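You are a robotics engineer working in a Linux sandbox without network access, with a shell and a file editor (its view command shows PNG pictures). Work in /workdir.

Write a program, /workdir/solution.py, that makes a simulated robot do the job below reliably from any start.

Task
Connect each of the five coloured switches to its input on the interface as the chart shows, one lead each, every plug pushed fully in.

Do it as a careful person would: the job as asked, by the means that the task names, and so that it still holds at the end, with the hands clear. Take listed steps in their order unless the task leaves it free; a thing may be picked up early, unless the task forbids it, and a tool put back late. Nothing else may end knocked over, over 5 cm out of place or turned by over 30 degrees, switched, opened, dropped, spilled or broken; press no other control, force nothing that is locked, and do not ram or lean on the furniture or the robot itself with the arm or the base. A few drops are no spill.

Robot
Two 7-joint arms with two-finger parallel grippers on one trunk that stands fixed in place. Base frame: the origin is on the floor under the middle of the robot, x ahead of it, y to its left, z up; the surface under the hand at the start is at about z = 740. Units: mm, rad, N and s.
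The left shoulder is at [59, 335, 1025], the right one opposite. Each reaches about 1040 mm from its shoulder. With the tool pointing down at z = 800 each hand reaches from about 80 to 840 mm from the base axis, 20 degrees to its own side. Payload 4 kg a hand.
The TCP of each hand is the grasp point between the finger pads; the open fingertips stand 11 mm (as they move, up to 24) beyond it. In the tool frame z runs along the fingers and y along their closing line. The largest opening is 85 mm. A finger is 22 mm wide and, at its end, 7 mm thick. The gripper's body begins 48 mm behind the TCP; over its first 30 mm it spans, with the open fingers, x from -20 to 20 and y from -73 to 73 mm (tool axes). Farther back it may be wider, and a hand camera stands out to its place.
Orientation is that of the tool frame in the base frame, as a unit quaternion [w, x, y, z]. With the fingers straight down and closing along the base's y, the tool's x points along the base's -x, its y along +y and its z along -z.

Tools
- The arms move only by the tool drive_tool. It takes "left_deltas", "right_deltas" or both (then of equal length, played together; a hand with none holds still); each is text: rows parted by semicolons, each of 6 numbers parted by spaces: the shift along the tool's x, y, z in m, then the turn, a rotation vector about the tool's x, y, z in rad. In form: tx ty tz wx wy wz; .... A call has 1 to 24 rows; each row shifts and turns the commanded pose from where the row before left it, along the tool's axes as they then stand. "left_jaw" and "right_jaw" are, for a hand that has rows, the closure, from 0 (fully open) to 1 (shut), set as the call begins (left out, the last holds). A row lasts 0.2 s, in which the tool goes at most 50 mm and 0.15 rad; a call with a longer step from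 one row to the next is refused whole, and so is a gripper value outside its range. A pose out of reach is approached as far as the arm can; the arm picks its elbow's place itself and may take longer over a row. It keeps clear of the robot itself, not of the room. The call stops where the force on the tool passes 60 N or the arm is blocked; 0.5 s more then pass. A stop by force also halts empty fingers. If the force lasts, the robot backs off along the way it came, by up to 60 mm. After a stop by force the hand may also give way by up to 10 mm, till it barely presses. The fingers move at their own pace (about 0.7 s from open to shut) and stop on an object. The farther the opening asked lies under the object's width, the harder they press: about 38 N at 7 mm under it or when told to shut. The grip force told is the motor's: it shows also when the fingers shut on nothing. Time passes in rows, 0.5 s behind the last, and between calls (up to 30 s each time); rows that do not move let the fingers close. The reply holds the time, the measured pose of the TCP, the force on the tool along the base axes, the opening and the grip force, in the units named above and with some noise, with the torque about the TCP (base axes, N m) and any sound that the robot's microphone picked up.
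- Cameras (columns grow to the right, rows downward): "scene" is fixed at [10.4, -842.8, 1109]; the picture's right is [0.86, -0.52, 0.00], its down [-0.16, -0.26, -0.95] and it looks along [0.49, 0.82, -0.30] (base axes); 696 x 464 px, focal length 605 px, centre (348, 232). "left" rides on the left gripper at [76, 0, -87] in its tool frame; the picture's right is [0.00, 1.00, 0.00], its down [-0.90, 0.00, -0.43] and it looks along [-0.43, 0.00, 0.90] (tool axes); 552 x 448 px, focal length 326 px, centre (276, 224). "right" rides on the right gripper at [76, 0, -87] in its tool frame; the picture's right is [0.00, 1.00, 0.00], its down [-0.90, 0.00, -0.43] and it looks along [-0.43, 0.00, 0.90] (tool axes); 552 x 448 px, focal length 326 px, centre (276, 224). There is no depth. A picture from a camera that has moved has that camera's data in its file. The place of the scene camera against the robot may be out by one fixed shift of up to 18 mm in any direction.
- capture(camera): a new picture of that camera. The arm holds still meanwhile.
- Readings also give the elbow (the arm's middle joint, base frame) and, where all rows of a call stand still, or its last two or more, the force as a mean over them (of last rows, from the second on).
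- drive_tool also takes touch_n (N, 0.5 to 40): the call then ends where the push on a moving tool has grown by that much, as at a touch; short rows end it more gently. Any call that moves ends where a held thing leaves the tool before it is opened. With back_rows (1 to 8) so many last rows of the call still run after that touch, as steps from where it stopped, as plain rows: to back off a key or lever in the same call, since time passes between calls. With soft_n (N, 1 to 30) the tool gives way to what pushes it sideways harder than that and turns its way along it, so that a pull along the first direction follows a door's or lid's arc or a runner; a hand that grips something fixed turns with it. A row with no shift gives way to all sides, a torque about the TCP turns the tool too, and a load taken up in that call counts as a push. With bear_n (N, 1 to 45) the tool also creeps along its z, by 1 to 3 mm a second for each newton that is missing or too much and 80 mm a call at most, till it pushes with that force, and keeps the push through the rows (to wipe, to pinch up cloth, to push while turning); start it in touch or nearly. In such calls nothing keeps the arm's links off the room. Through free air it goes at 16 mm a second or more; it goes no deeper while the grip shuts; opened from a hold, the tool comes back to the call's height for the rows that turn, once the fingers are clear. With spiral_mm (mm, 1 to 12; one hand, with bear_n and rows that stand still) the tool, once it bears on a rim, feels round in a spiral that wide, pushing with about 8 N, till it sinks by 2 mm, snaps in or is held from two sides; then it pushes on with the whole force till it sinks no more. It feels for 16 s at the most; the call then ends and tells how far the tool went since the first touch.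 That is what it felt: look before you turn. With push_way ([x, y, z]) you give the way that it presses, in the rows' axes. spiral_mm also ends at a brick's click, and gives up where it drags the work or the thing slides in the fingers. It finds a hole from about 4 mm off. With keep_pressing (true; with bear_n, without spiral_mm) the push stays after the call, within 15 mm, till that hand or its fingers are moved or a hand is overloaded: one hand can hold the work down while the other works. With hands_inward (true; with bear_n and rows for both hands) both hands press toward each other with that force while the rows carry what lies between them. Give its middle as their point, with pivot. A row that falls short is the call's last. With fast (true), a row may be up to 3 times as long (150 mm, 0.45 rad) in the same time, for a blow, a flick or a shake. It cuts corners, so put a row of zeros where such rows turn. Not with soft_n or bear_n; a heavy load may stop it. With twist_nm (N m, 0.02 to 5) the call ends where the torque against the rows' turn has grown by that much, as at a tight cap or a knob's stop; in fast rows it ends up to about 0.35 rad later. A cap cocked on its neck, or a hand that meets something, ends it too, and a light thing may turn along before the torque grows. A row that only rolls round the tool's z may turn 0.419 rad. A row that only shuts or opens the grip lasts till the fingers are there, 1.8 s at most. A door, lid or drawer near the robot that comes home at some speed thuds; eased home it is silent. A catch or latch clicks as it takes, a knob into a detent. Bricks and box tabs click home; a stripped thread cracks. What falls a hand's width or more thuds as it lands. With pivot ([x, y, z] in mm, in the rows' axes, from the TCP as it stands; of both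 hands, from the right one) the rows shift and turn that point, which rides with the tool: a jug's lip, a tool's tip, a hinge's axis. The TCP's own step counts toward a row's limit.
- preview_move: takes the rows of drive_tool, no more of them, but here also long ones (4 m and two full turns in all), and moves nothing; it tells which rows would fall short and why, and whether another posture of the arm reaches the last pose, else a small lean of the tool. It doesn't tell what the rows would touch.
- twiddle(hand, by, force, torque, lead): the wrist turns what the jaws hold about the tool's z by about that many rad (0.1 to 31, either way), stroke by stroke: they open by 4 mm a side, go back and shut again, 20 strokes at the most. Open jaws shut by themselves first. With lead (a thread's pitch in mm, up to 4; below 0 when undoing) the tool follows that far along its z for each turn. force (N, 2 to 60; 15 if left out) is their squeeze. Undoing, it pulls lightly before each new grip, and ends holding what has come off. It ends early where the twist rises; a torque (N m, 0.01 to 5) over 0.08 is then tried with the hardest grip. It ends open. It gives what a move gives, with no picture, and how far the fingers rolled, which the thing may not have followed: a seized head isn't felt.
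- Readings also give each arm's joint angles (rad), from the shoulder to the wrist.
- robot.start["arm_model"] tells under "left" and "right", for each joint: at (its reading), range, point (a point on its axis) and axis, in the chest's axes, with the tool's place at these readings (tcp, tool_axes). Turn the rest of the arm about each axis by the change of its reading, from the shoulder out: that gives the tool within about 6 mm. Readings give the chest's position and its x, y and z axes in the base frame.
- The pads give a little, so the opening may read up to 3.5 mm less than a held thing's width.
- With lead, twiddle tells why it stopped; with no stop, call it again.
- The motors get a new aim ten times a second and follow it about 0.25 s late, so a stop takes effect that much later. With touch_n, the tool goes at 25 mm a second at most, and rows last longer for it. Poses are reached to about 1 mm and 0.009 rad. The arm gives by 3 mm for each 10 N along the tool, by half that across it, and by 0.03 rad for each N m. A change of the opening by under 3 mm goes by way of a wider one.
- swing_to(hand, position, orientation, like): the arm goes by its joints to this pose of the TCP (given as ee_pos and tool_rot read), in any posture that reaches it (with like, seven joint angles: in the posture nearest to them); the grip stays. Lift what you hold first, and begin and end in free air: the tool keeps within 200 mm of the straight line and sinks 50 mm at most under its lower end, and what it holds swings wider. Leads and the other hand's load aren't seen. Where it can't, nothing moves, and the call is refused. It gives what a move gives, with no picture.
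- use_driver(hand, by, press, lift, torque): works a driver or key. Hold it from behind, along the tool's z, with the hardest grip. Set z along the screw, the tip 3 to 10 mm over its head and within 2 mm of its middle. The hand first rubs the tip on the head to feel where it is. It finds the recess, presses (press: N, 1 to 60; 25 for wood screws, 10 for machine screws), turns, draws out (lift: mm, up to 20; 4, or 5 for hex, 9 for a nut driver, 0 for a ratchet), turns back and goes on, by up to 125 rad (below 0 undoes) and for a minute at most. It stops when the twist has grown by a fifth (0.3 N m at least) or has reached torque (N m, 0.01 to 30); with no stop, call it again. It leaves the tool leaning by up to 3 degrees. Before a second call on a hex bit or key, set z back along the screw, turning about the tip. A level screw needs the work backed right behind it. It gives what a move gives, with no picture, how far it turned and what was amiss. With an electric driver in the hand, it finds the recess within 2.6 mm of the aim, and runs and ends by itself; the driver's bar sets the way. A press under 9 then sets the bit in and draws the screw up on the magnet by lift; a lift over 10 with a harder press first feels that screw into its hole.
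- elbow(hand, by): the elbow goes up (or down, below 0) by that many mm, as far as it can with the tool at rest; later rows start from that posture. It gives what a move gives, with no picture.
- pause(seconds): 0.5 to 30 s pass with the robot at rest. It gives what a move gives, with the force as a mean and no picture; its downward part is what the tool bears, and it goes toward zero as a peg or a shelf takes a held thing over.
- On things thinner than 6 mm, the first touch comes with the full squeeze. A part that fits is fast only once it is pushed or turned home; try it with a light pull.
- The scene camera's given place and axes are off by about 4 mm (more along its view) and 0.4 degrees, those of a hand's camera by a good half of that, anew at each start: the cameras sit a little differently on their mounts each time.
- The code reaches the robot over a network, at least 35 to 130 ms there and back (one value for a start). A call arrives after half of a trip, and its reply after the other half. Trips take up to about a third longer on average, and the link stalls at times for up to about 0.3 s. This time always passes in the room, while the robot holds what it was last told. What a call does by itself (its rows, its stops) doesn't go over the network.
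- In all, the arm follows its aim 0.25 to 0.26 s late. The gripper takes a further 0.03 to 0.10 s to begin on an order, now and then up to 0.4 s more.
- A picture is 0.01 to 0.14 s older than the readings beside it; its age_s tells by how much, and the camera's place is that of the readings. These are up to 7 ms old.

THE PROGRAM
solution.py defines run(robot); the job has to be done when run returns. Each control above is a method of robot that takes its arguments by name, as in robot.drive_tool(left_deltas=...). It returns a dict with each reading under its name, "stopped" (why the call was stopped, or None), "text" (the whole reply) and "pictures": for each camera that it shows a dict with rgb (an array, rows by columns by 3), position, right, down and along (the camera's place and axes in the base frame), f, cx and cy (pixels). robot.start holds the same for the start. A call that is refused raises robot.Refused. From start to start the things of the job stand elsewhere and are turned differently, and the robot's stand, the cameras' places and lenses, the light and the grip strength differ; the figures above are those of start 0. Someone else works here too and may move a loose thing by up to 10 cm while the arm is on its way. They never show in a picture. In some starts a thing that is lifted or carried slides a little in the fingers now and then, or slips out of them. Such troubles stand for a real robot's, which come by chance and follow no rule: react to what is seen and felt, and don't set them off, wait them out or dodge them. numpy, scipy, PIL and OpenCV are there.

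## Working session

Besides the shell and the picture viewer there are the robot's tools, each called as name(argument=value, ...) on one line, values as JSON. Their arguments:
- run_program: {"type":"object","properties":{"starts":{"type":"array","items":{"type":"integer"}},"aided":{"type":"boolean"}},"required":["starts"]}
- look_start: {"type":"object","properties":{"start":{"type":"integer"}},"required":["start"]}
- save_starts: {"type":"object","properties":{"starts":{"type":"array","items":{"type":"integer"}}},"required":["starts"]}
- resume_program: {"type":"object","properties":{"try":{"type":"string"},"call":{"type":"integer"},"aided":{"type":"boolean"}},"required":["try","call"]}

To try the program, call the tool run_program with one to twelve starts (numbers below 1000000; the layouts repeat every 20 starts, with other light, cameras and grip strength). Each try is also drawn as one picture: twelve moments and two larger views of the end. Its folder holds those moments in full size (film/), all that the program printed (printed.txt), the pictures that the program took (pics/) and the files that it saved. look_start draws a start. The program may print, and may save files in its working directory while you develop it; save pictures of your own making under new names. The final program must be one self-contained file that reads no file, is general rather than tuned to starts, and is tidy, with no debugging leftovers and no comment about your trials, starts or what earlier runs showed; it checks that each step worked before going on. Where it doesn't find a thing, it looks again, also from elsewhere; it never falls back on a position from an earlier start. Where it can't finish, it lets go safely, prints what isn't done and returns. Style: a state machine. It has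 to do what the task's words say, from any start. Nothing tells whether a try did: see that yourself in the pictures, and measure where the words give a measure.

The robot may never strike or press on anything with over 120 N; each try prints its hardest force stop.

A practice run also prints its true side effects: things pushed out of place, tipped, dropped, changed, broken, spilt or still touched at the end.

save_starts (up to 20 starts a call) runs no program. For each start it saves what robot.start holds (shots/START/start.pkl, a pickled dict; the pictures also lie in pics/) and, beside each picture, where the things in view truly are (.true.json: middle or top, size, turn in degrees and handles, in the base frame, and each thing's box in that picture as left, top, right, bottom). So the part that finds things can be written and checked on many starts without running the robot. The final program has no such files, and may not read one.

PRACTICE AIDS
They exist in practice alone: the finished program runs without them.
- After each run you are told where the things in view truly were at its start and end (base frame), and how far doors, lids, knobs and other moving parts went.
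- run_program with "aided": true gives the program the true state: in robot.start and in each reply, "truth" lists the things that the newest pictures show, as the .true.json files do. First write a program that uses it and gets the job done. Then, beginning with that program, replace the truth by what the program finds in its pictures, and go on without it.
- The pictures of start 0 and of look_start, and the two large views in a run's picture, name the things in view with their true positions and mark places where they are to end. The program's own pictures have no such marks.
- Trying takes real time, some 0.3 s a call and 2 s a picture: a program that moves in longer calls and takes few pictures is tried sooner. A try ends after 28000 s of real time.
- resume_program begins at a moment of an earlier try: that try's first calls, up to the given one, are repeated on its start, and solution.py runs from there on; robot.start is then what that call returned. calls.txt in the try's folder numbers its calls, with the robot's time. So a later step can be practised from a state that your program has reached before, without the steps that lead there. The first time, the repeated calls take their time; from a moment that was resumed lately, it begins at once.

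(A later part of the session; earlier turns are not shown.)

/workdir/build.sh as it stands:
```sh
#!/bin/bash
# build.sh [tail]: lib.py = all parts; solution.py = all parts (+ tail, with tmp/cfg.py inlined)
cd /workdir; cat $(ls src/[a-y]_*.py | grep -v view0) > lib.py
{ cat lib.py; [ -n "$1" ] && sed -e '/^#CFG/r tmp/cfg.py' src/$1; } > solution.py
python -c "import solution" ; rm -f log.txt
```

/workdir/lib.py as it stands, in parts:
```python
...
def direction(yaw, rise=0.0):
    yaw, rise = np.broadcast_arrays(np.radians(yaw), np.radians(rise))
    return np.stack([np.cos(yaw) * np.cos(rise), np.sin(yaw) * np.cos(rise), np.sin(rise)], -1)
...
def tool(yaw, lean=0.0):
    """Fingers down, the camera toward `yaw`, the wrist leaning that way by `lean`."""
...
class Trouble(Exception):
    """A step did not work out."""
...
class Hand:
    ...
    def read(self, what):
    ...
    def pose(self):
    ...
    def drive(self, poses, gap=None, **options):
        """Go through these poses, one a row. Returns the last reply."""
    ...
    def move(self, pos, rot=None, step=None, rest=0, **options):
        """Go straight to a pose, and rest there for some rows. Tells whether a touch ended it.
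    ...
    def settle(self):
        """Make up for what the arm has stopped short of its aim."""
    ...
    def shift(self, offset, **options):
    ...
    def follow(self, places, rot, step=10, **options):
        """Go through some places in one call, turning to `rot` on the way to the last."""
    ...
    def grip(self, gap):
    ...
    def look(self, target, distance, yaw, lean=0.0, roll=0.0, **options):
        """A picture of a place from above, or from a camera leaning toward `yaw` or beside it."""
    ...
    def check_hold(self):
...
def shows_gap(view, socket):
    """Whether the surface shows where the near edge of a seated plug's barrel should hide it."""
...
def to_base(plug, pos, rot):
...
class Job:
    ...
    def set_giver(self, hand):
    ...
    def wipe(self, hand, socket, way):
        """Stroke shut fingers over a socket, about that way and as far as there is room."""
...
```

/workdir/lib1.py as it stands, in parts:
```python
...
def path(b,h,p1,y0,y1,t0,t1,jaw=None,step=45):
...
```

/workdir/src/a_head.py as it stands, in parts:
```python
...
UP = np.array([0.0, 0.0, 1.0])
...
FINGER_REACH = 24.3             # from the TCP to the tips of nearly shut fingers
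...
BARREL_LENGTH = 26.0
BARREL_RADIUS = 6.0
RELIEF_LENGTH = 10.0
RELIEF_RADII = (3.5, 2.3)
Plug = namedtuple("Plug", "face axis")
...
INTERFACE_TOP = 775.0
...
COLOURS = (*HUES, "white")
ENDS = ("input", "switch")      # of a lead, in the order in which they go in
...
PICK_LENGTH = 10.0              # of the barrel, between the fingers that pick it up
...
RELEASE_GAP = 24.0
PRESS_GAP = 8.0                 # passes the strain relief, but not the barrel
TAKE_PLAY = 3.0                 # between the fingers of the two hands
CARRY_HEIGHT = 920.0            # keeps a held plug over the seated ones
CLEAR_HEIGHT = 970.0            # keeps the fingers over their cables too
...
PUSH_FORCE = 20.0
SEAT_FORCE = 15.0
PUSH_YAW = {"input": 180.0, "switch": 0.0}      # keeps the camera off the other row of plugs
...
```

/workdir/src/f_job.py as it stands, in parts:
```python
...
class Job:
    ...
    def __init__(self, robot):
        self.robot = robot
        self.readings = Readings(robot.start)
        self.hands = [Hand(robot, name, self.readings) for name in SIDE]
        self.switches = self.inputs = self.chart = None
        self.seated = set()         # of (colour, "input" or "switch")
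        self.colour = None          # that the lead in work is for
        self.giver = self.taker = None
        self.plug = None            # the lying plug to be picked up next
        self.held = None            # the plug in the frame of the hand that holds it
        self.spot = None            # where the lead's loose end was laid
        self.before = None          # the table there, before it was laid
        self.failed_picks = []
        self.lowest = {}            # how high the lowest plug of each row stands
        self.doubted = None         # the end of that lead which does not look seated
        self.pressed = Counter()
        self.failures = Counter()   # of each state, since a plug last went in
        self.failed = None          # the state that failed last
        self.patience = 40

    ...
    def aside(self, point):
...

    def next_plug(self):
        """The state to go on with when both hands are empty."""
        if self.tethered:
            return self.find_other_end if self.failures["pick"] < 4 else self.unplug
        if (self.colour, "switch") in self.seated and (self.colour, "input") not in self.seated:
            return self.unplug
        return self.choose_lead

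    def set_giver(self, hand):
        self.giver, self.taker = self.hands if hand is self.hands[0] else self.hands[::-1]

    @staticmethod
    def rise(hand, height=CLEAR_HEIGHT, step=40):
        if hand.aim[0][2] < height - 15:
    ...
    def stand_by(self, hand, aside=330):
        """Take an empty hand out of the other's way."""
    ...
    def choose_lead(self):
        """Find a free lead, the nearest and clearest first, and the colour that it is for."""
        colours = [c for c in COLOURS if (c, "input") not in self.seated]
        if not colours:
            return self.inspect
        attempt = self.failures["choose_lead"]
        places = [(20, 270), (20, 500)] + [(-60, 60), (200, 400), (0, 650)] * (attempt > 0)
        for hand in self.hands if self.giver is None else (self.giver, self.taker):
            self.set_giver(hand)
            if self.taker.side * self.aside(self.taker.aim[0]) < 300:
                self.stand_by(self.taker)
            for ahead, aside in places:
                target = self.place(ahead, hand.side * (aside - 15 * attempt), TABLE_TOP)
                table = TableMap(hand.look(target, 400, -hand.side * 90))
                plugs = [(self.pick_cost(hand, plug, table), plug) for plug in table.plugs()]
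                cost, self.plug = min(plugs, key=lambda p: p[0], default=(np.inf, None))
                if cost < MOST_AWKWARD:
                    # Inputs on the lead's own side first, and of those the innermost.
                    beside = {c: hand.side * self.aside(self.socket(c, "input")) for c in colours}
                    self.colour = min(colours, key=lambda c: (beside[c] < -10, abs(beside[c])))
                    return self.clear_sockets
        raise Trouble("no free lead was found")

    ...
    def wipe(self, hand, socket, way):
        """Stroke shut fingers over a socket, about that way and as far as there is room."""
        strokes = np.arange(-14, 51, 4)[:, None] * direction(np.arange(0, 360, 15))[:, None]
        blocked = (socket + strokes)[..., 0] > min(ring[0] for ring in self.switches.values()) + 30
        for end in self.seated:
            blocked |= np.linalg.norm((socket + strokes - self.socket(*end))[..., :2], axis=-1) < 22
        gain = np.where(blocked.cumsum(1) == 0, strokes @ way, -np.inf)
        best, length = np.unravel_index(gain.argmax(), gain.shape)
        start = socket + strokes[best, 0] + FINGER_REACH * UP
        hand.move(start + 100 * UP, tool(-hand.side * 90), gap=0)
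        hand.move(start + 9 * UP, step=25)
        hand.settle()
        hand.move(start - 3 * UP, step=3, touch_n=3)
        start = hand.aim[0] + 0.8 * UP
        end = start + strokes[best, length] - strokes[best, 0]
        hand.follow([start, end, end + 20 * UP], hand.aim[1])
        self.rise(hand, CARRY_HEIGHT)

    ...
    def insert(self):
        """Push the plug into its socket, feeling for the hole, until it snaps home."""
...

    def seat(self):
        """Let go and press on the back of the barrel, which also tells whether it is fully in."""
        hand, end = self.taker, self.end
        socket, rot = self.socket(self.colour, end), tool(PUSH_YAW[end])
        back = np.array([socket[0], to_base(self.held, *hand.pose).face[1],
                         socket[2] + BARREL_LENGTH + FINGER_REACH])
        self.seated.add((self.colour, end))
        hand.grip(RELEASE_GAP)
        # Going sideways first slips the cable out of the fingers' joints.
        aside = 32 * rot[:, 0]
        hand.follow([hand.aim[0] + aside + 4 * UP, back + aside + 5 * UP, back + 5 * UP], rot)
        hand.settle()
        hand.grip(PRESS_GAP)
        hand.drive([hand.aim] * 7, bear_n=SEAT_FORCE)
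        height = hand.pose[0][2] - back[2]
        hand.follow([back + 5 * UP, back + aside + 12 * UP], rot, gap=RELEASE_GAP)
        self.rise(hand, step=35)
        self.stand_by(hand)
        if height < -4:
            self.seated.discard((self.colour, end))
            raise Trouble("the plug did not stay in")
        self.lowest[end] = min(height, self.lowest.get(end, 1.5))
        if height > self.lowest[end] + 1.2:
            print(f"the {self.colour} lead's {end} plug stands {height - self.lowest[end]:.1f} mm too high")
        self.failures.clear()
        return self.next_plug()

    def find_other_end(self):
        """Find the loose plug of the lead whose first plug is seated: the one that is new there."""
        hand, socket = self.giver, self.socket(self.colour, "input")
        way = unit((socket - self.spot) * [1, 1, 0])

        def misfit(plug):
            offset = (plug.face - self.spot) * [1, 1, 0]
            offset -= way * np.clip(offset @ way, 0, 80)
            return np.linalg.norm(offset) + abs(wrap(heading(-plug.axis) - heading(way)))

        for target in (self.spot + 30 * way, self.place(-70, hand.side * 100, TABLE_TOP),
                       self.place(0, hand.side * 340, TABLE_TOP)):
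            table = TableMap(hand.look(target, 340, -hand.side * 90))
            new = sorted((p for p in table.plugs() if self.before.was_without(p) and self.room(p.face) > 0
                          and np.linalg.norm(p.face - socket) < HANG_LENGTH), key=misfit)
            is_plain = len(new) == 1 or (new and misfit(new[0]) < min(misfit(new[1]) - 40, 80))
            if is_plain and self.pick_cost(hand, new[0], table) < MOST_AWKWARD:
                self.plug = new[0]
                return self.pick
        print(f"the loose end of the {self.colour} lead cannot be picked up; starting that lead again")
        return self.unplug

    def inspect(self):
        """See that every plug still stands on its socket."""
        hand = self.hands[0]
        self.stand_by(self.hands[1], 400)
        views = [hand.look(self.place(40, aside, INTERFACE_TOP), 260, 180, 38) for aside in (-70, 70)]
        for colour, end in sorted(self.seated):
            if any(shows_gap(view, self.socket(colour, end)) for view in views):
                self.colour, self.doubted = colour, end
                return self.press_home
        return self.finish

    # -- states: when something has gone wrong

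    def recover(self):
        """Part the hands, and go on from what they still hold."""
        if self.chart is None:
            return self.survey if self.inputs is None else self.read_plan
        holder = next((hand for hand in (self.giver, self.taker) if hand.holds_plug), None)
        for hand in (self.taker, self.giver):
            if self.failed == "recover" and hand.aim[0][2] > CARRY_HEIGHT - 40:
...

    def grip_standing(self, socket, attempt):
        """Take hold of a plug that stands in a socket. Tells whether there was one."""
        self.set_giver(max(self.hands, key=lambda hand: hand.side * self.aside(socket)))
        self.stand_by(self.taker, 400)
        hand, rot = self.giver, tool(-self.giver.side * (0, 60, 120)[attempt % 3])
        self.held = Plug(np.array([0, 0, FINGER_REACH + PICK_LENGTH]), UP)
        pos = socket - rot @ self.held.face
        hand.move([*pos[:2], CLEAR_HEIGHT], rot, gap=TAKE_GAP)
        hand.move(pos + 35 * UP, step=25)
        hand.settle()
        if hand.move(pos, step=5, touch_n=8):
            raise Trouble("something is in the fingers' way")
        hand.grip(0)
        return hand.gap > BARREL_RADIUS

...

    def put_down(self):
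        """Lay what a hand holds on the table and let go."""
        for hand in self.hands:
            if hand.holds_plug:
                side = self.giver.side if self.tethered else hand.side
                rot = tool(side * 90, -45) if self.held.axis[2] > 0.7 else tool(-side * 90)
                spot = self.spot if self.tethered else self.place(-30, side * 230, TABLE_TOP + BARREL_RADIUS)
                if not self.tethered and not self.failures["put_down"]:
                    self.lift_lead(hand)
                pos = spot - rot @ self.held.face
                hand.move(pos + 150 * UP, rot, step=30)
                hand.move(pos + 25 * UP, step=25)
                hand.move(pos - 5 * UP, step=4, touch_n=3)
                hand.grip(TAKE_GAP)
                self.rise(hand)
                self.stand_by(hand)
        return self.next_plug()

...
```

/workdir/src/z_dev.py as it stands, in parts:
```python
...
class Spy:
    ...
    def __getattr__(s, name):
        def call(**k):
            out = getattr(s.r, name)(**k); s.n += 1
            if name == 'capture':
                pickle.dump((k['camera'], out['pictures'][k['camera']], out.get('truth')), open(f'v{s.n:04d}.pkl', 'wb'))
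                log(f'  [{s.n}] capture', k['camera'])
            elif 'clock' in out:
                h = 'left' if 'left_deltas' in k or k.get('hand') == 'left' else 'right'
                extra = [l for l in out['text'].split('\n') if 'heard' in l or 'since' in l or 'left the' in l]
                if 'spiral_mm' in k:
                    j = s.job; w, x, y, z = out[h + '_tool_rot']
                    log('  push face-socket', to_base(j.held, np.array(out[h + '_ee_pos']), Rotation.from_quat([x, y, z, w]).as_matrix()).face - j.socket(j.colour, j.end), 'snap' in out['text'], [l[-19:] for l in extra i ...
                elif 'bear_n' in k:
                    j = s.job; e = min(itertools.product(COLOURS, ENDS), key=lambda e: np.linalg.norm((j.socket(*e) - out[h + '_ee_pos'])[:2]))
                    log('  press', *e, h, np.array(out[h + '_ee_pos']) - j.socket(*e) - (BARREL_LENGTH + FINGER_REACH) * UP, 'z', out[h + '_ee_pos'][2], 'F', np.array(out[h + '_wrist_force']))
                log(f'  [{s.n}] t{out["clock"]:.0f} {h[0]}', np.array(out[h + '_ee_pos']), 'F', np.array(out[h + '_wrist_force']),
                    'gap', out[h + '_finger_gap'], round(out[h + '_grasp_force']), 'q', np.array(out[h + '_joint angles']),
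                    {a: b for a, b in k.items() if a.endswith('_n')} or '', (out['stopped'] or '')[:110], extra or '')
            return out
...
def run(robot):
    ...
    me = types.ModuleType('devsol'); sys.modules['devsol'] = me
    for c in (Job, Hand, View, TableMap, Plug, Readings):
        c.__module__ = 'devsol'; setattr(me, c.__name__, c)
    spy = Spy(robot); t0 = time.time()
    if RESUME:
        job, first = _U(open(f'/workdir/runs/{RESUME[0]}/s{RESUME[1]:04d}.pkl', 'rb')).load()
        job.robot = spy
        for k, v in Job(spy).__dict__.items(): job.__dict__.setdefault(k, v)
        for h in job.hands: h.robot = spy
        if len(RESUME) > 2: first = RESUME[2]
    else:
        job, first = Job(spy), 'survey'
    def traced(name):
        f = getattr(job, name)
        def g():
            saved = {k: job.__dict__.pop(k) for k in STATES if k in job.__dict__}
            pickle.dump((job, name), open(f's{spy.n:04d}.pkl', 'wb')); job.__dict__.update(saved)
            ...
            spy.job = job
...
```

View /workdir/tmp/v.png

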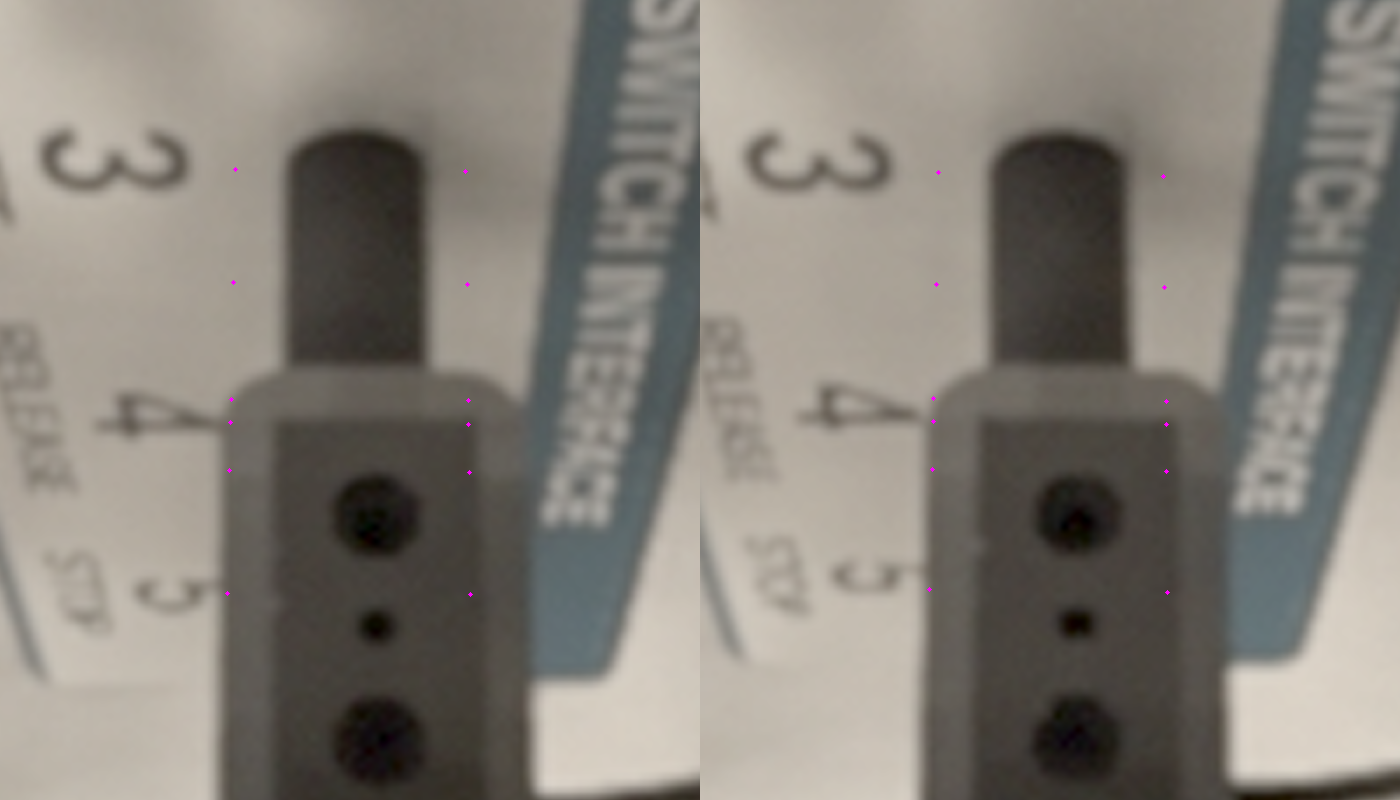

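```bash
cd /workdir && sed -i '/job.giver.look/d; /job.giver.picture/d' tmp/cfg.py && ./build.sh z_dev.py
```

```text
(no output)
```

resume_program(try="017_start22", call=55)

```text
start 22: the program ran to its end; ended at 162 s after 52 calls; force stops 0; side effects: none; picture: runs/019_start22/film.png
truly, at the start (base frame, mm): jack lead middle [422.0, 413.0, 742.0]; jack plug middle [316.0, 467.0, 746.0], turned 62.0 degrees; jack plug middle [304.0, 429.0, 746.0], turned 37.0 degrees; jack lead middle [447.0, 325.0, 742.0]; jack plug middle [343.0, 376.0, 746.0], turned 58.0 degrees; jack plug middle [327.0, 339.0, 746.0], turned 44.0 degrees; jack lead middle [627.0, 301.0, 742.0]; jack plug middle [509.0, 282.0, 746.0], turned 93.0 degrees; jack plug middle [522.0, 244.0, 746.0], turned 74.0 degrees; jack lead middle [572.0, -303.0, 743.0]; jack plug middle [453.0, -321.0, 746.0], turned 107.0 degrees; jack plug middle [467.0, -358.0, 746.0], turned -110.0 degrees; jack lead middle [484.0, -337.0, 742.0]; jack plug middle [374.0, -383.0, 746.0], turned 103.0 degrees; jack plug middle [395.0, -417.0, 746.0], turned -1.0 degrees; red access switch middle [592.0, 150.0, 780.0], slid to -0.0 (shut 0.0, open 3.0)
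truly, at the end (base frame, mm): jack lead middle [422.0, 413.0, 742.0]; jack plug middle [316.0, 467.0, 746.0], turned 62.0 degrees; jack plug middle [304.0, 429.0, 746.0], turned 37.0 degrees; jack lead middle [488.0, 52.0, 783.0]; jack plug middle [413.0, 190.0, 747.0], turned 74.0 degrees; jack plug middle [414.0, -20.0, 785.0], turned 178.0 degrees; jack lead middle [627.0, 301.0, 742.0]; jack plug middle [509.0, 282.0, 746.0], turned 95.0 degrees; jack plug middle [522.0, 244.0, 746.0], turned 74.0 degrees; jack lead middle [572.0, -303.0, 743.0]; jack plug middle [453.0, -321.0, 746.0], turned 107.0 degrees; jack plug middle [467.0, -358.0, 746.0], turned -110.0 degrees; jack lead middle [484.0, -337.0, 742.0]; jack plug middle [374.0, -383.0, 746.0], turned 103.0 degrees; jack plug middle [395.0, -417.0, 746.0], turned -1.0 degrees; green access switch middle [592.0, -20.0, 780.0], slid to -0.0 (shut 0.0, open 3.0)
truly, parts that move: red access switch slides from 0 (shut) to 3 (open) mm: -0 at the start, -0 to -0 on the way, -0 at the end; green access switch slides from 0 (shut) to 3 (open) mm: -0 at the start, -0 to -0 on the way, -0 at the end
not done: the red lead's input plug is not in; the red lead's switch plug is not in; the yellow lead's input plug is not in; the yellow lead's switch plug is not in; the green lead's input plug is not in; the green lead's switch plug is not in; the blue lead's input plug is not in; the blue lead's switch plug is not in; the white lead's input plug is not in; the white lead's switch plug is not in
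seated 0 calls 107 real 103
```

```bash
cd /workdir && grep -E "TRY|bear_n" runs/019*/log.txt | sed -E 's/ q \[[^]]*\]//' | cut -c1-150 | paste - -
```

```text
TRY 0 0 8 15	  [60] t100 r [414.3 -19.8 821.6] F [-1.6 -1.1 15.4] gap 9.1 26 {'bear_n': 15}  
TRY 0 0 8 8	  [65] t107 r [414.4 -19.6 822.7] F [-0.1 -1.1  7.9] gap 7.7 18 {'bear_n': 8}  
TRY 0 1 8 15	  [70] t114 r [413.8 -19.3 821.9] F [-1.3 -2.6 15.7] gap 9.1 23 {'bear_n': 15}  
TRY 0 -1 8 15	  [75] t121 r [414.4 -19.7 822.6] F [-2.2 -3.  15.2] gap 7.8 18 {'bear_n': 15}  
TRY 3 0 8 15	  [80] t127 r [417.3 -20.1 821.7] F [-1.3 -1.8 15.9] gap 9.2 24 {'bear_n': 15}  
TRY 0 0 6.5 15	  [85] t133 r [414.6 -19.9 822.5] F [-3.5 -3.8 15. ] gap 7.8 31 {'bear_n': 15}  
TRY 0 1 6.5 15	  [90] t140 r [414.1 -18.8 822.7] F [-1.3 -3.2 15. ] gap 7.5 3 {'bear_n': 15}  
TRY 0 0 6.5 8	  [95] t147 r [414.4 -19.7 822.8] F [-1.8 -0.8  9.8] gap 7.8 3 {'bear_n': 8}  
TRY 0 0 9 15	  [100] t153 r [414.5 -19.6 821.9] F [-1.5 -1.4 15.3] gap 9.2 1 {'bear_n': 15}  
TRY 0 0 5 15	  [106] t160 r [414.7 -19.6 824.6] F [-2.1 -1.8 14.8] gap 6.6 39 {'bear_n': 15}  
```

```bash
cd /workdir && cat > tmp/ed.py <<'E'
def sub(p,*pairs):
    s=open(p).read()
    for a,b in pairs:
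        assert s.count(a)==1,(p,a,s.count(a))
        s=s.replace(a,b)
    open(p,'w').write(s)
def between(p,a,b,new):
    s=open(p).read(); assert s.count(a)==1,(a,s.count(a)); i=s.index(a); j=s.index(b,i+1) if b else len(s)
    open(p,'w').write(s[:i]+new+s[j:])
E
python - <<'E'
import sys; sys.path.insert(0,'/workdir/tmp')
from ed import *
sub('src/a_head.py',("PRESS_GAP = 8.0 ","PRESS_GAP = 7.5 "),("SEAT_FORCE = 15.0","SEAT_FORCE = 9.0"),
 ("BARREL_RADIUS = 6.0\n","BARREL_RADIUS = 6.0\nBARREL_BACK = 23.5              # where fingers round the strain relief come to rest on it\n"))
J='src/f_job.py'
sub(J,('''        hand.move(start + 9 * UP, step=25)
        hand.settle()
        hand.move(start - 3 * UP, step=3, touch_n=3)
        start = hand.aim[0] + 0.8 * UP
        end = start + strokes[best, length] - strokes[best, 0]
        hand.follow([start, end, end + 20 * UP], hand.aim[1])
''','''        hand.move(start + 32 * UP, step=25)
        hand.move(start - 3 * UP, step=4, touch_n=3)
        if hand.aim[0][2] < start[2] + 5:
            start = hand.aim[0] + 0.8 * UP
            end = start + strokes[best, length] - strokes[best, 0]
            hand.follow([start, end, end + 20 * UP], hand.aim[1])
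'''),
('''        self.doubted = None         # the end of that lead which does not look seated
''','''        self.doubted = None         # the end of that lead which may not be seated
'''),
("self.lowest = {}            # how high the lowest plug of each row stands",
 "self.lowest = dict.fromkeys(ENDS, 1.5)      # how high the lowest plug of each row stands"))
between(J,"    def next_plug(self):","    def set_giver",'''    def next_plug(self):
        """The state to go on with when both hands are empty."""
        if self.readings.popped or len(self.seated) == len(COLOURS) * len(ENDS):
            return self.inspect
        if self.tethered and self.spot is not None and self.failures["pick"] < 4:
            return self.find_other_end
        for colour, end in sorted(self.seated):
            if not all((colour, other) in self.seated for other in ENDS):
                self.colour, self.doubted, self.spot = colour, end, None
                return self.unplug
        return self.choose_lead

''')
sub(J,('''        if not colours:
            return self.inspect
''',''))
between(J,"    def seat(self):","    def find_other_end",'''    def seat(self):
        """Let go of the plug, and feel whether it is fully in."""
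        hand, end = self.taker, self.end
        place = self.socket(self.colour, end).copy()
        place[1] = to_base(self.held, *hand.pose).face[1]
        self.seated.add((self.colour, end))
        hand.grip(RELEASE_GAP)
        # Going out sideways slips the cable from the fingers' joints, where it could be caught.
        out = hand.aim[0] + SIDESTEP * direction(PUSH_YAW[end])
        hand.follow([out + 4 * UP, [*out[:2], place[2] + BARREL_BACK + FINGER_REACH + 6]], hand.aim[1])
        return self.press(hand, end, place)

    def press(self, hand, end, place):
        """Press on the back of a standing plug's barrel, and go on by how high it stands."""
        back, rot = place + (BARREL_BACK + FINGER_REACH) * UP, tool(PUSH_YAW[end])
        hand.move(back + 6 * UP, rot, step=10)
        hand.settle()
        hand.grip(PRESS_GAP)
        hand.drive([hand.aim] * 8, bear_n=SEAT_FORCE)
        height = hand.pose[0][2] - back[2] + 0.7 * (hand.gap - PRESS_GAP)
        hand.grip(RELEASE_GAP)
        hand.follow([back + 3 * UP, back + SIDESTEP * rot[:, 0] + 12 * UP], rot)
        self.rise(hand, step=35)
        self.stand_by(hand)
        if height < -8:
            self.seated.discard((self.colour, end))
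            raise Trouble(f"the {self.colour} lead's {end} plug did not stay in")
        self.lowest[end] = min(height, self.lowest[end])
        if height > self.lowest[end] + 1.3:
            print(f"the {self.colour} lead's {end} plug stands too high; drawing it out again")
            self.patience -= 3
            self.doubted = end
            return self.unplug
        self.failures.clear()
        return self.next_plug()

''')
sub(J,('''                self.plug = new[0]
                return self.pick
        print(f"the loose end of the {self.colour} lead cannot be picked up; starting that lead again")
        return self.unplug
''','''                self.plug = new[0]
                return self.clear_sockets if self.failures["insert"] or self.doubted else self.pick
        self.spot = None
        raise Trouble(f"the loose end of the {self.colour} lead cannot be picked up")
'''),
('''        self.failures.clear()
        return self.next_plug()
''','''        self.doubted = None
        self.failures.clear()
        return self.next_plug()
'''))
between(J,"    def inspect(self):","    # -- states: when",'''    def inspect(self):
        """See that every plug still stands on its socket."""
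        hand = self.hands[0]
        self.stand_by(self.hands[1], 400)
        views = [hand.look(self.place(40, aside, INTERFACE_TOP), 260, 180, 38) for aside in (-70, 70)]
        for colour, end in sorted(self.seated):
            if self.felt[colour, end] < 2 and any(shows_gap(v, self.socket(colour, end)) for v in views):
                if colour != self.colour:
                    self.colour, self.spot = colour, None
                self.doubted, self.readings.popped = end, True
                return self.feel
        self.readings.popped = False
        return self.finish if len(self.seated) == len(COLOURS) * len(ENDS) else self.next_plug()

''')
between(J,"    def grip_standing(self","    def put_down",'''    def come_over(self, height):
        """Bring the nearer hand down round the doubted plug, its fingertips to that height."""
        socket, rot = self.socket(self.colour, self.doubted), tool(PUSH_YAW[self.doubted])
        hand, other = sorted(self.hands, key=lambda hand: -hand.side * self.aside(socket))
        self.stand_by(other, 400)
        pos = socket + (height + FINGER_REACH) * UP
        hand.move([*pos[:2], CLEAR_HEIGHT], rot, gap=RELEASE_GAP)
        hand.move(socket + (BARREL_LENGTH + RELIEF_LENGTH + FINGER_REACH + 5) * UP, step=25)
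        hand.settle()
        if hand.move(pos, step=5, touch_n=8):
            raise Trouble("something is in the fingers' way")
        return hand

    def feel(self):
        """Feel for a plug that does not look seated."""
        self.felt[self.colour, self.doubted] += 1
        return self.press(self.come_over(BARREL_BACK + 6), self.doubted, self.socket(self.colour, self.doubted))

    def unplug(self):
        """Draw out a plug that stands too high, or whose lead has to be started again."""
        hand = self.come_over(PICK_LENGTH)
        self.held = Plug(np.array([0, 0, FINGER_REACH + PICK_LENGTH]), UP)
        hand.grip(0)
        if hand.gap > BARREL_RADIUS:
            popped = self.readings.popped
            hand.check_hold()
            hand.shift(40 * UP, step=8)
            hand.check_hold()
            self.readings.popped = popped
        else:
            hand.grip(RELEASE_GAP)
            self.rise(hand)
            self.stand_by(hand)
        self.seated.discard((self.colour, self.doubted))
        return self.put_down

''')
sub(J,("        self.pressed = Counter()\n","        self.felt = Counter()       # how often each plug has been felt for\n"))
sub('src/a_head.py',("TAKE_PLAY =","SIDESTEP = 32.0                 # takes the open fingers clear of a standing plug's cable\nTAKE_PLAY ="))
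sub('src/z_dev.py',("press_home","feel"),("(BARREL_LENGTH + FINGER_REACH) * UP, 'z', out[h + '_ee_pos'][2], 'F', np.array(out[h + '_wrist_force']))","(BARREL_BACK + FINGER_REACH - 0.7 * (out[h + '_finger_gap'] - PRESS_GAP)) * UP, 'g', out[h + '_finger_gap'], 'F', out[h + '_wrist_force'][2])"),
("        for h in job.hands: h.robot = spy\n","        for h in job.hands: h.robot = spy\n        job.lowest = job.lowest or dict.fromkeys(ENDS, 1.5)\n"))
E
cat > tmp/cfg.py <<'E'
RESUME=('017_start22',55)
def hook(job,name,spy):
    if name=='choose_lead' and len(job.seated)>=2:
        h=job.hands[0]
        h.look(job.place(45,-40,770),300,180); h.look(job.place(45,-40,770),280,180,40); job.stand_by(h)
    return name=='pick' and len(job.seated)>=4
E
./build.sh z_dev.py; sed -n '/def recover/,/def come_over/p' src/f_job.py
```

```text
    def recover(self):
        """Part the hands, and go on from what they still hold."""
        if self.chart is None:
            return self.survey if self.inputs is None else self.read_plan
        holder = next((hand for hand in (self.giver, self.taker) if hand.holds_plug), None)
        for hand in (self.taker, self.giver):
            if self.failed == "recover" and hand.aim[0][2] > CARRY_HEIGHT - 40:
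                hand.straighten()
            if hand is not holder:
                if hand.gap < PICK_GAP - 5:
                    hand.grip(PICK_GAP)
                if hand.aim[0][2] < CLEAR_HEIGHT and abs(self.aside(hand.aim[0])) < 280:
                    hand.shift(-60 * hand.aim[1][:, 2], step=25)
                self.stand_by(hand)
        if holder is None:
            return self.next_plug()
        self.rise(holder, CARRY_HEIGHT, step=20)
        holder.straighten()
        if self.failures[self.failed] % 3:
            if self.failed in ("measure", "insert"):
                return self.measure
            if self.failed == "hand_over" and holder is self.giver:
                return self.hand_over
        return self.put_down

    def come_over(self, height):
```

resume_program(try="017_start22", call=55)

```text
start 22: the program ran to its end; ended at 328 s after 141 calls; force stops 0; side effects: none; picture: runs/020_start22/film.png
truly, at the start (base frame, mm): jack lead middle [422.0, 413.0, 742.0]; jack plug middle [316.0, 467.0, 746.0], turned 62.0 degrees; jack plug middle [304.0, 429.0, 746.0], turned 37.0 degrees; jack lead middle [447.0, 325.0, 742.0]; jack plug middle [343.0, 376.0, 746.0], turned 58.0 degrees; jack plug middle [327.0, 339.0, 746.0], turned 44.0 degrees; jack lead middle [627.0, 301.0, 742.0]; jack plug middle [509.0, 282.0, 746.0], turned 93.0 degrees; jack plug middle [522.0, 244.0, 746.0], turned 74.0 degrees; jack lead middle [572.0, -303.0, 743.0]; jack plug middle [453.0, -321.0, 746.0], turned 107.0 degrees; jack plug middle [467.0, -358.0, 746.0], turned -110.0 degrees; jack lead middle [484.0, -337.0, 742.0]; jack plug middle [374.0, -383.0, 746.0], turned 103.0 degrees; jack plug middle [395.0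, -417.0, 746.0], turned -1.0 degrees; red access switch middle [592.0, 150.0, 780.0], slid to -0.0 (shut 0.0, open 3.0)
truly, at the end (base frame, mm): jack lead middle [422.0, 413.0, 742.0]; jack plug middle [316.0, 467.0, 746.0], turned 62.0 degrees; jack plug middle [304.0, 429.0, 746.0], turned 37.0 degrees; jack lead middle [441.0, -140.0, 786.0]; jack plug middle [508.0, -190.0, 775.0], turned -9.0 degrees; jack plug middle [414.0, -20.0, 785.0], turned 178.0 degrees; jack lead middle [455.0, -33.0, 796.0]; jack plug middle [414.0, 20.0, 785.0], turned 170.0 degrees; jack plug middle [508.0, -105.0, 775.0], turned 171.0 degrees; jack lead middle [572.0, -303.0, 743.0]; jack plug middle [453.0, -321.0, 746.0], turned 107.0 degrees; jack plug middle [467.0, -358.0, 746.0], turned -110.0 degrees; jack lead middle [484.0, -337.0, 742.0]; jack plug middle [374.0, -383.0, 746.0], turned 103.0 degrees; jack plug middle [395.0, -417.0, 746.0], turned -1.0 degrees; yellow access switch middle [592.0, 65.0, 780.0], slid to -0.0 (shut 0.0, open 3.0)
truly, parts that move: red access switch slides from 0 (shut) to 3 (open) mm: -0 at the start, -0 to -0 on the way, -0 at the end; green access switch slides from 0 (shut) to 3 (open) mm: -0 at the start, -0 to -0 on the way, -0 at the end; white access switch slides from 0 (shut) to 3 (open) mm: -0 at the start, -0 to -0 on the way, -0 at the end; yellow access switch slides from 0 (shut) to 3 (open) mm: -0 at the start, -0 to -0 on the way, -0 at the end; blue access switch slides from 0 (shut) to 3 (open) mm: -0 at the start, -0 to -0 on the way, -0 at the end
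not done: the red lead's input plug is not in; the red lead's switch plug is not in; the yellow lead's input plug is not in; the yellow lead's switch plug is not in; the green lead's input plug is not in; the green lead's switch plug is not in
seated 4 calls 196 real 474
```

```bash
cd /workdir && bash tmp/s2.sh 020 600; grep -E "capture|==" runs/020*/log.txt | cut -c1-50 | tr '\n' ' '
```

```text
## /workdir/runs/020_start22/log.txt
 > seat@55 press white input right [ 0.8 0.7 -0.6] g 7.7 F 8.7 > find_ot@64
pick@66 white switch d[ 0.4 -0.3 -0.2] t2.6 c [0.51, 0.41] > hand_ov@75 > measure@81 d[ 0. -0.2 0.2] t3.0 c [0.57] d[ 0.1 -0.5 0.5] t5.2 c [0.57, 0.71] > insert@87 push [ 0.1 -0. -0.2] True > seat@90 press white switch right [ 0.5 0.2 -0.5] g 7.7 F 8.2 > choose_@100 > clear_s@107 cable None cable None
pick@111 blue input d[-0.1 0.4 -1.2] t1.6 c [0.48, 0.43] > lay_out@120 > hand_ov@126 > measure@133 d[-0.9 -1.2 1.1] t3.4 c [0.72] > insert@137 push [ 0.3 0.4 -0.3] True > seat@140 press blue input right [ 0.3 0.7 -0.4] g 7.7 F 8.5 > find_ot@149
pick@151 blue switch d[-0.1 0.1 -1.2] t0.8 c [0.51, 0.41] > hand_ov@160 > measure@167 d[-1.4 -1.1 1.1] t1.1 c [0.74] > insert@171 push [ 0.7 0.2 -0.4] True > seat@174 press blue switch right [ 0.8 0.7 -0.4] g 7.6 F 8.8 > choose_@183 > clear_s@192 cable None cable None
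pick@196 green input

== seat @55 real 0 white input held (array([ 0. ,  == find_other_end @64 real 20 white switch held (a   [66] capture left == pick @66 real 25 white switch held (array([ 0.    [68] capture left   [70] capture left == hand_over @75 real 49 white switch held (array( == measure @81 real 77 white switch held (array([-   [84] capture left   [86] capture left == insert @87 real 101 white switch held (array([- == seat @90 real 128 white switch held (array([-0. == choose_lead @100 real 156 white input held (arr   [102] capture left   [104] capture left   [107] capture left == clear_sockets @107 real 170 blue input held (ar   [109] capture left   [111] capture left == pick @111 real 177 blue input held (array([-0.1   [113] capture left   [115] capture left == lay_out @120 real 198 blue input held (array([    [123] capture left == hand_over @126 real 233 blue input held (array( == measure @133 real 254 blue input held (array([    [136] capture left == insert @137 real 273 blue input held (array([ 1 == seat @140 real 297 blue input held (array([ 1.4 == find_other_end @149 real 323 blue switch held (   [151] capture left == pick @151 real 328 blue switch held (array([ 1.   [153] capture left   [155] capture left == hand_over @160 real 347 blue switch held (array == measure @167 real 372 blue switch held (array([   [170] capture left == insert @171 real 393 blue switch held (array([- == seat @174 real 420 blue switch held (array([-1. == choose_lead @183 real 448 blue input held (arra   [185] capture left   [187] capture left   [190] capture left   [192] capture left == clear_sockets @192 real 467 green input held (a   [194] capture left   [196] capture left == pick @196 real 474 green input held (array([-1. 
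```

```bash
cd /workdir && python tmp/vv.py 020 3 1.1 102 104 109 185 187 196
```

```text
(no output)
```

View /workdir/tmp/v.png

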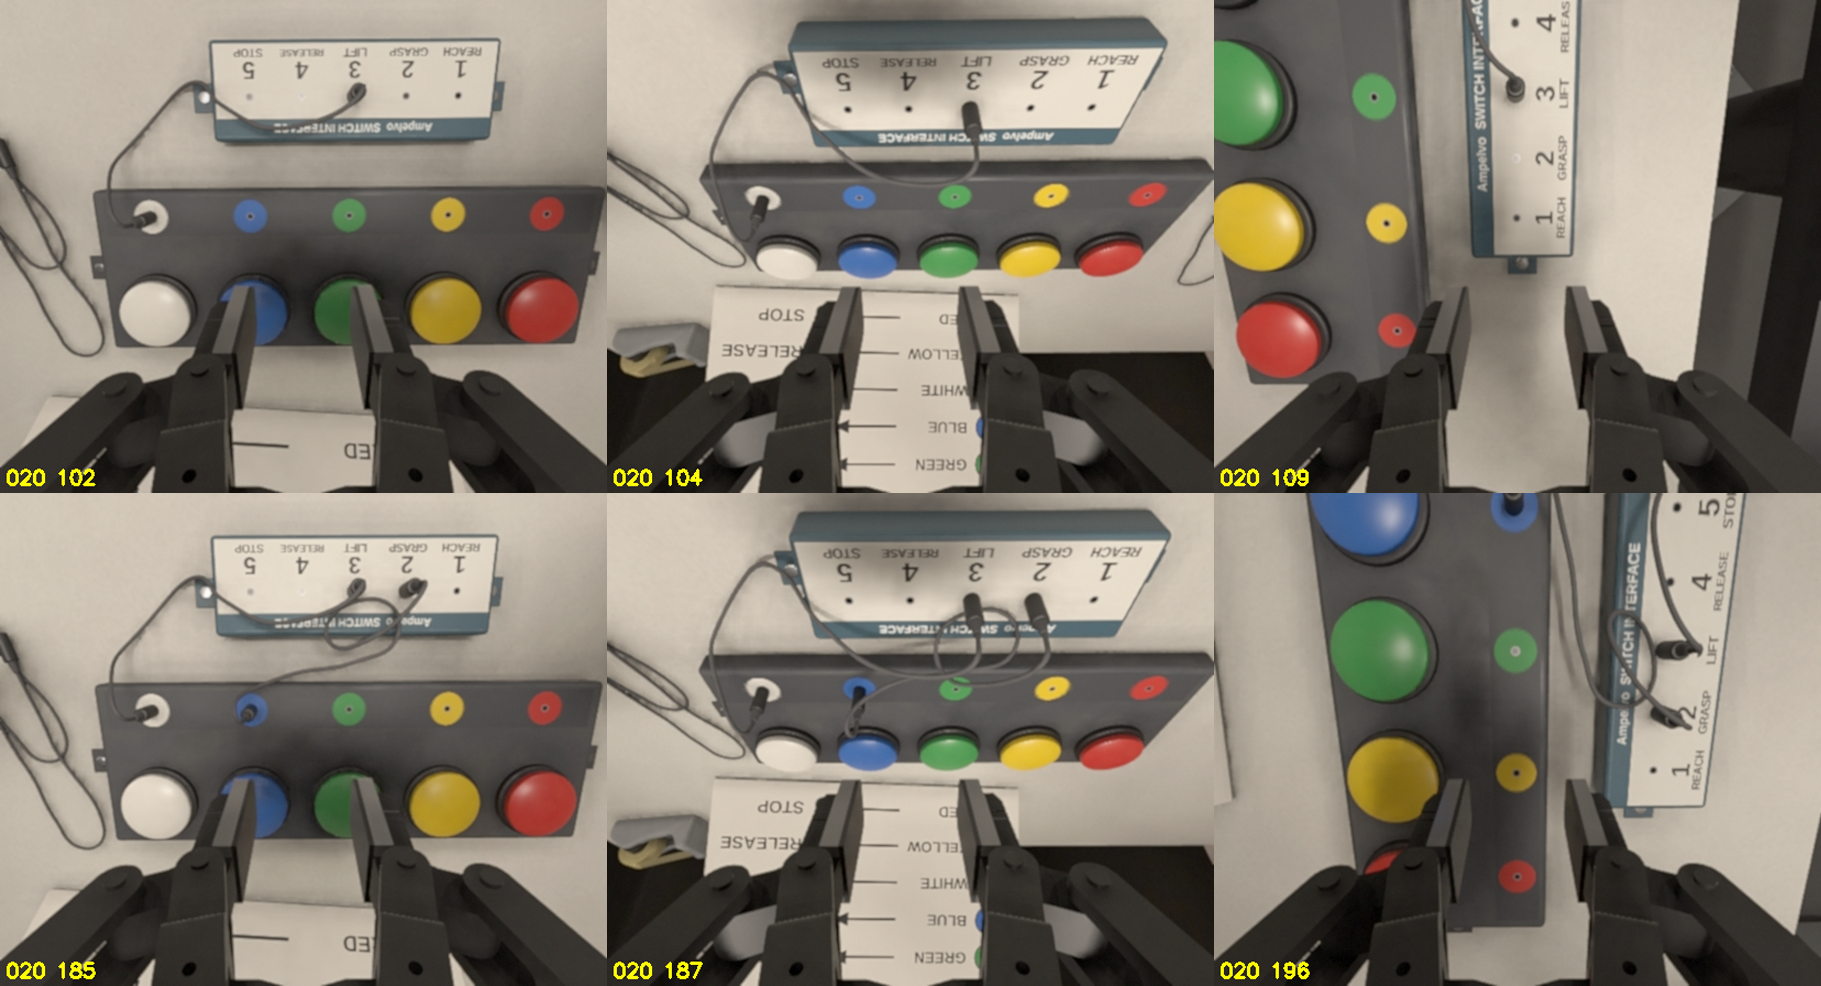

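```bash
cd /workdir && head -3 runs/020*/calls.txt | cut -c1-150; sed -n '54,57p' runs/020*/calls.txt | cut -c1-100; tail -2 runs/020*/calls.txt | cut -c1-150; cat > tmp/cfg.py <<'E'
RESUME=('020_start22',183)
def hook(job,name,spy): return False
def exp(job,spy):
    h=job.hands[1]; job.set_giver(h)
    def see():
        h.look(job.place(30,-50,775),240,90)
    see()
    s5,s4=job.inputs[5],job.inputs[4]
    X=np.array([1.,0,0])
    job.wipe(h,s5+[17,-8,0],-X); see()
    job.wipe(h,s5+[-25,-8,0],X); see()
    job.wipe(h,s4+[22,-14,0],-X); see()
    job.wipe(h,s4+[-5,-12,0],X); see()
    job.wipe(h,s5+[0,-8,0],X); see()
E
./build.sh z_dev.py
```

```text
1 1.6 s drive_tool
2 3.3 s drive_tool
3 3.4 s capture
54 94.6 s drive_tool
55 94.2 s drive_tool
56 95.2 s drive_tool
57 97.1 s drive_tool
195 328.2 s drive_tool
196 328.3 s capture
```

resume_program(try="020_start22", call=183)

```text
start 22: the program ran to its end; ended at 386 s after 38 calls; force stops 0; side effects: none; picture: runs/021_start22/film.png
truly, at the start (base frame, mm): jack lead middle [422.0, 413.0, 742.0]; jack plug middle [316.0, 467.0, 746.0], turned 62.0 degrees; jack plug middle [304.0, 429.0, 746.0], turned 37.0 degrees; jack lead middle [447.0, 325.0, 742.0]; jack plug middle [343.0, 376.0, 746.0], turned 58.0 degrees; jack plug middle [327.0, 339.0, 746.0], turned 44.0 degrees; jack lead middle [627.0, 301.0, 742.0]; jack plug middle [509.0, 282.0, 746.0], turned 93.0 degrees; jack plug middle [522.0, 244.0, 746.0], turned 74.0 degrees; jack lead middle [572.0, -303.0, 743.0]; jack plug middle [453.0, -321.0, 746.0], turned 107.0 degrees; jack plug middle [467.0, -358.0, 746.0], turned -110.0 degrees; jack lead middle [484.0, -337.0, 742.0]; jack plug middle [374.0, -383.0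, 746.0], turned 103.0 degrees; jack plug middle [395.0, -417.0, 746.0], turned -1.0 degrees; red access switch middle [592.0, 150.0, 780.0], slid to -0.0 (shut 0.0, open 3.0)
truly, at the end (base frame, mm): jack lead middle [422.0, 413.0, 742.0]; jack plug middle [316.0, 467.0, 746.0], turned 62.0 degrees; jack plug middle [304.0, 429.0, 746.0], turned 37.0 degrees; jack lead middle [435.0, -142.0, 788.0]; jack plug middle [508.0, -190.0, 775.0], turned -11.0 degrees; jack plug middle [414.0, -20.0, 785.0], turned 178.0 degrees; jack lead middle [456.0, 50.0, 789.0]; jack plug middle [414.0, 20.0, 785.0], turned 171.0 degrees; jack plug middle [395.0, 188.0, 749.0], turned 174.0 degrees; jack lead middle [572.0, -303.0, 743.0]; jack plug middle [453.0, -321.0, 746.0], turned 107.0 degrees; jack plug middle [467.0, -358.0, 746.0], turned -110.0 degrees; jack lead middle [484.0, -337.0, 742.0]; jack plug middle [374.0, -383.0, 746.0], turned 103.0 degrees; jack plug middle [395.0, -417.0, 746.0], turned -1.0 degrees; blue access switch middle [592.0, -105.0, 780.0], slid to -0.0 (shut 0.0, open 3.0)
truly, parts that move: red access switch slides from 0 (shut) to 3 (open) mm: -0 at the start, -0 to -0 on the way, -0 at the end; green access switch slides from 0 (shut) to 3 (open) mm: -0 at the start, -0 to -0 on the way, -0 at the end; white access switch slides from 0 (shut) to 3 (open) mm: -0 at the start, -0 to -0 on the way, -0 at the end; yellow access switch slides from 0 (shut) to 3 (open) mm: -0 at the start, -0 to -0 on the way, -0 at the end; blue access switch slides from 0 (shut) to 3 (open) mm: -0 at the start, -0 to -0 on the way, -0 at the end
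not done: the red lead's input plug is not in; the red lead's switch plug is not in; the yellow lead's input plug is not in; the yellow lead's switch plug is not in; the green lead's input plug is not in; the green lead's switch plug is not in
seated 4 calls 221 real 121
```

```bash
cd /workdir && cat runs/021*/log.txt | sed -E 's/ q \[[^]]*\]//' | cut -c1-130 | head -30; python tmp/vv.py 021 3 1.1 $(ls runs/021*/v*.pkl | sed -E 's/.*v0*([0-9]+).pkl/\1/')
```

```text
  [184] t326 r [ 430.2 -136.1  889.4] F [ 0.6 -0.1  0.9] gap 24.3 0   
  [185] t327 r [ 443.6 -128.6  914.5] F [ 0.1 -1.  -0.2] gap 24.3 0   
  [186] capture right
  [187] t328 r [ 444.5 -108.9  899.5] F [-0.5  0.4 -0.5] gap 0.1 34   
  [188] t330 r [ 444.7 -108.2  832.9] F [0.3 0.2 0.4] gap 0.1 34   
  [189] t333 r [ 444.  -107.9  798. ] F [0.  0.2 0.7] gap 0.1 35 {'touch_n': 3} stopped in row 9 (right hand): the force on the to
  [190] t336 r [ 380.5 -108.3  819.1] F [-0.2 -0.9  0. ] gap 0.1 35   
  [191] t338 r [ 379.6 -109.   920.7] F [-0.8  0.2 -0.3] gap 0.1 35   
  [192] t340 r [ 442.9 -128.7  913.8] F [-0.2 -1.3 -0.7] gap 0.1 35   
  [193] capture right
  [194] t341 r [ 374.7 -108.4  898. ] F [-0.3  0.6  1.1] gap 0.1 34   
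  [195] t343 r [ 375.3 -107.8  833.2] F [0.4 0.4 0.7] gap 0.1 34   
  [196] t346 r [ 375.  -108.3  797.9] F [-0.3  0.8 -0.4] gap 0.1 35 {'touch_n': 3} stopped in row 9 (right hand): the force on the
  [197] t348 r [ 439.9 -108.3  818.8] F [ 0.1 -0.5  1.2] gap 0.1 34   
  [198] t350 r [ 438.7 -109.3  919.8] F [ 0.1 -0.8  0. ] gap 0.1 34   
  [199] t352 r [ 443.3 -128.6  914.5] F [0.3 0.6 0.4] gap 0.1 34   
  [200] capture right
  [201] t354 r [450.2 -75.5 899.2] F [ 0.9 -0.1 -0.2] gap 0.1 35   
  [202] t356 r [449.1 -73.8 832.4] F [-0.6  0.4 -0.8] gap 0.1 34   
  [203] t358 r [449.9 -73.6 797.8] F [-0.1  0.3  1.6] gap 0.1 35 {'touch_n': 3} stopped in row 9 (right hand): the force on the to
  [204] t361 r [386.  -73.4 818.9] F [-0.4  0.6 -0.3] gap 0.1 35   
  [205] t363 r [385.5 -72.6 920.3] F [ 0.9 -0.2 -0.5] gap 0.1 35   
  [206] t364 r [ 444.5 -128.7  915.7] F [ 0.7 -0.1  0. ] gap 0.1 34   
  [207] capture right
  [208] t365 r [395.2 -71.3 899.7] F [-0.8 -0.3  0.2] gap 0.1 34   
  [209] t367 r [393.8 -72.8 830.9] F [-0.7  0.2  0.3] gap 0.1 35   
  [210] t369 r [395.  -72.8 797.9] F [0.  0.9 0.1] gap 0.1 35 {'touch_n': 3} stopped in row 9 (right hand): the force on the tool 
  [211] t372 r [458.6 -72.6 818.3] F [-0.7  0.1 -0.3] gap 0.1 34   
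  [212] t374 r [458.9 -72.5 918.7] F [-0.8  0.6  0.9] gap 0.1 35   
  [213] t375 r [ 442.9 -128.7  913.9] F [ 0.1 -0.8 -0.4] gap 0.1 34   
```

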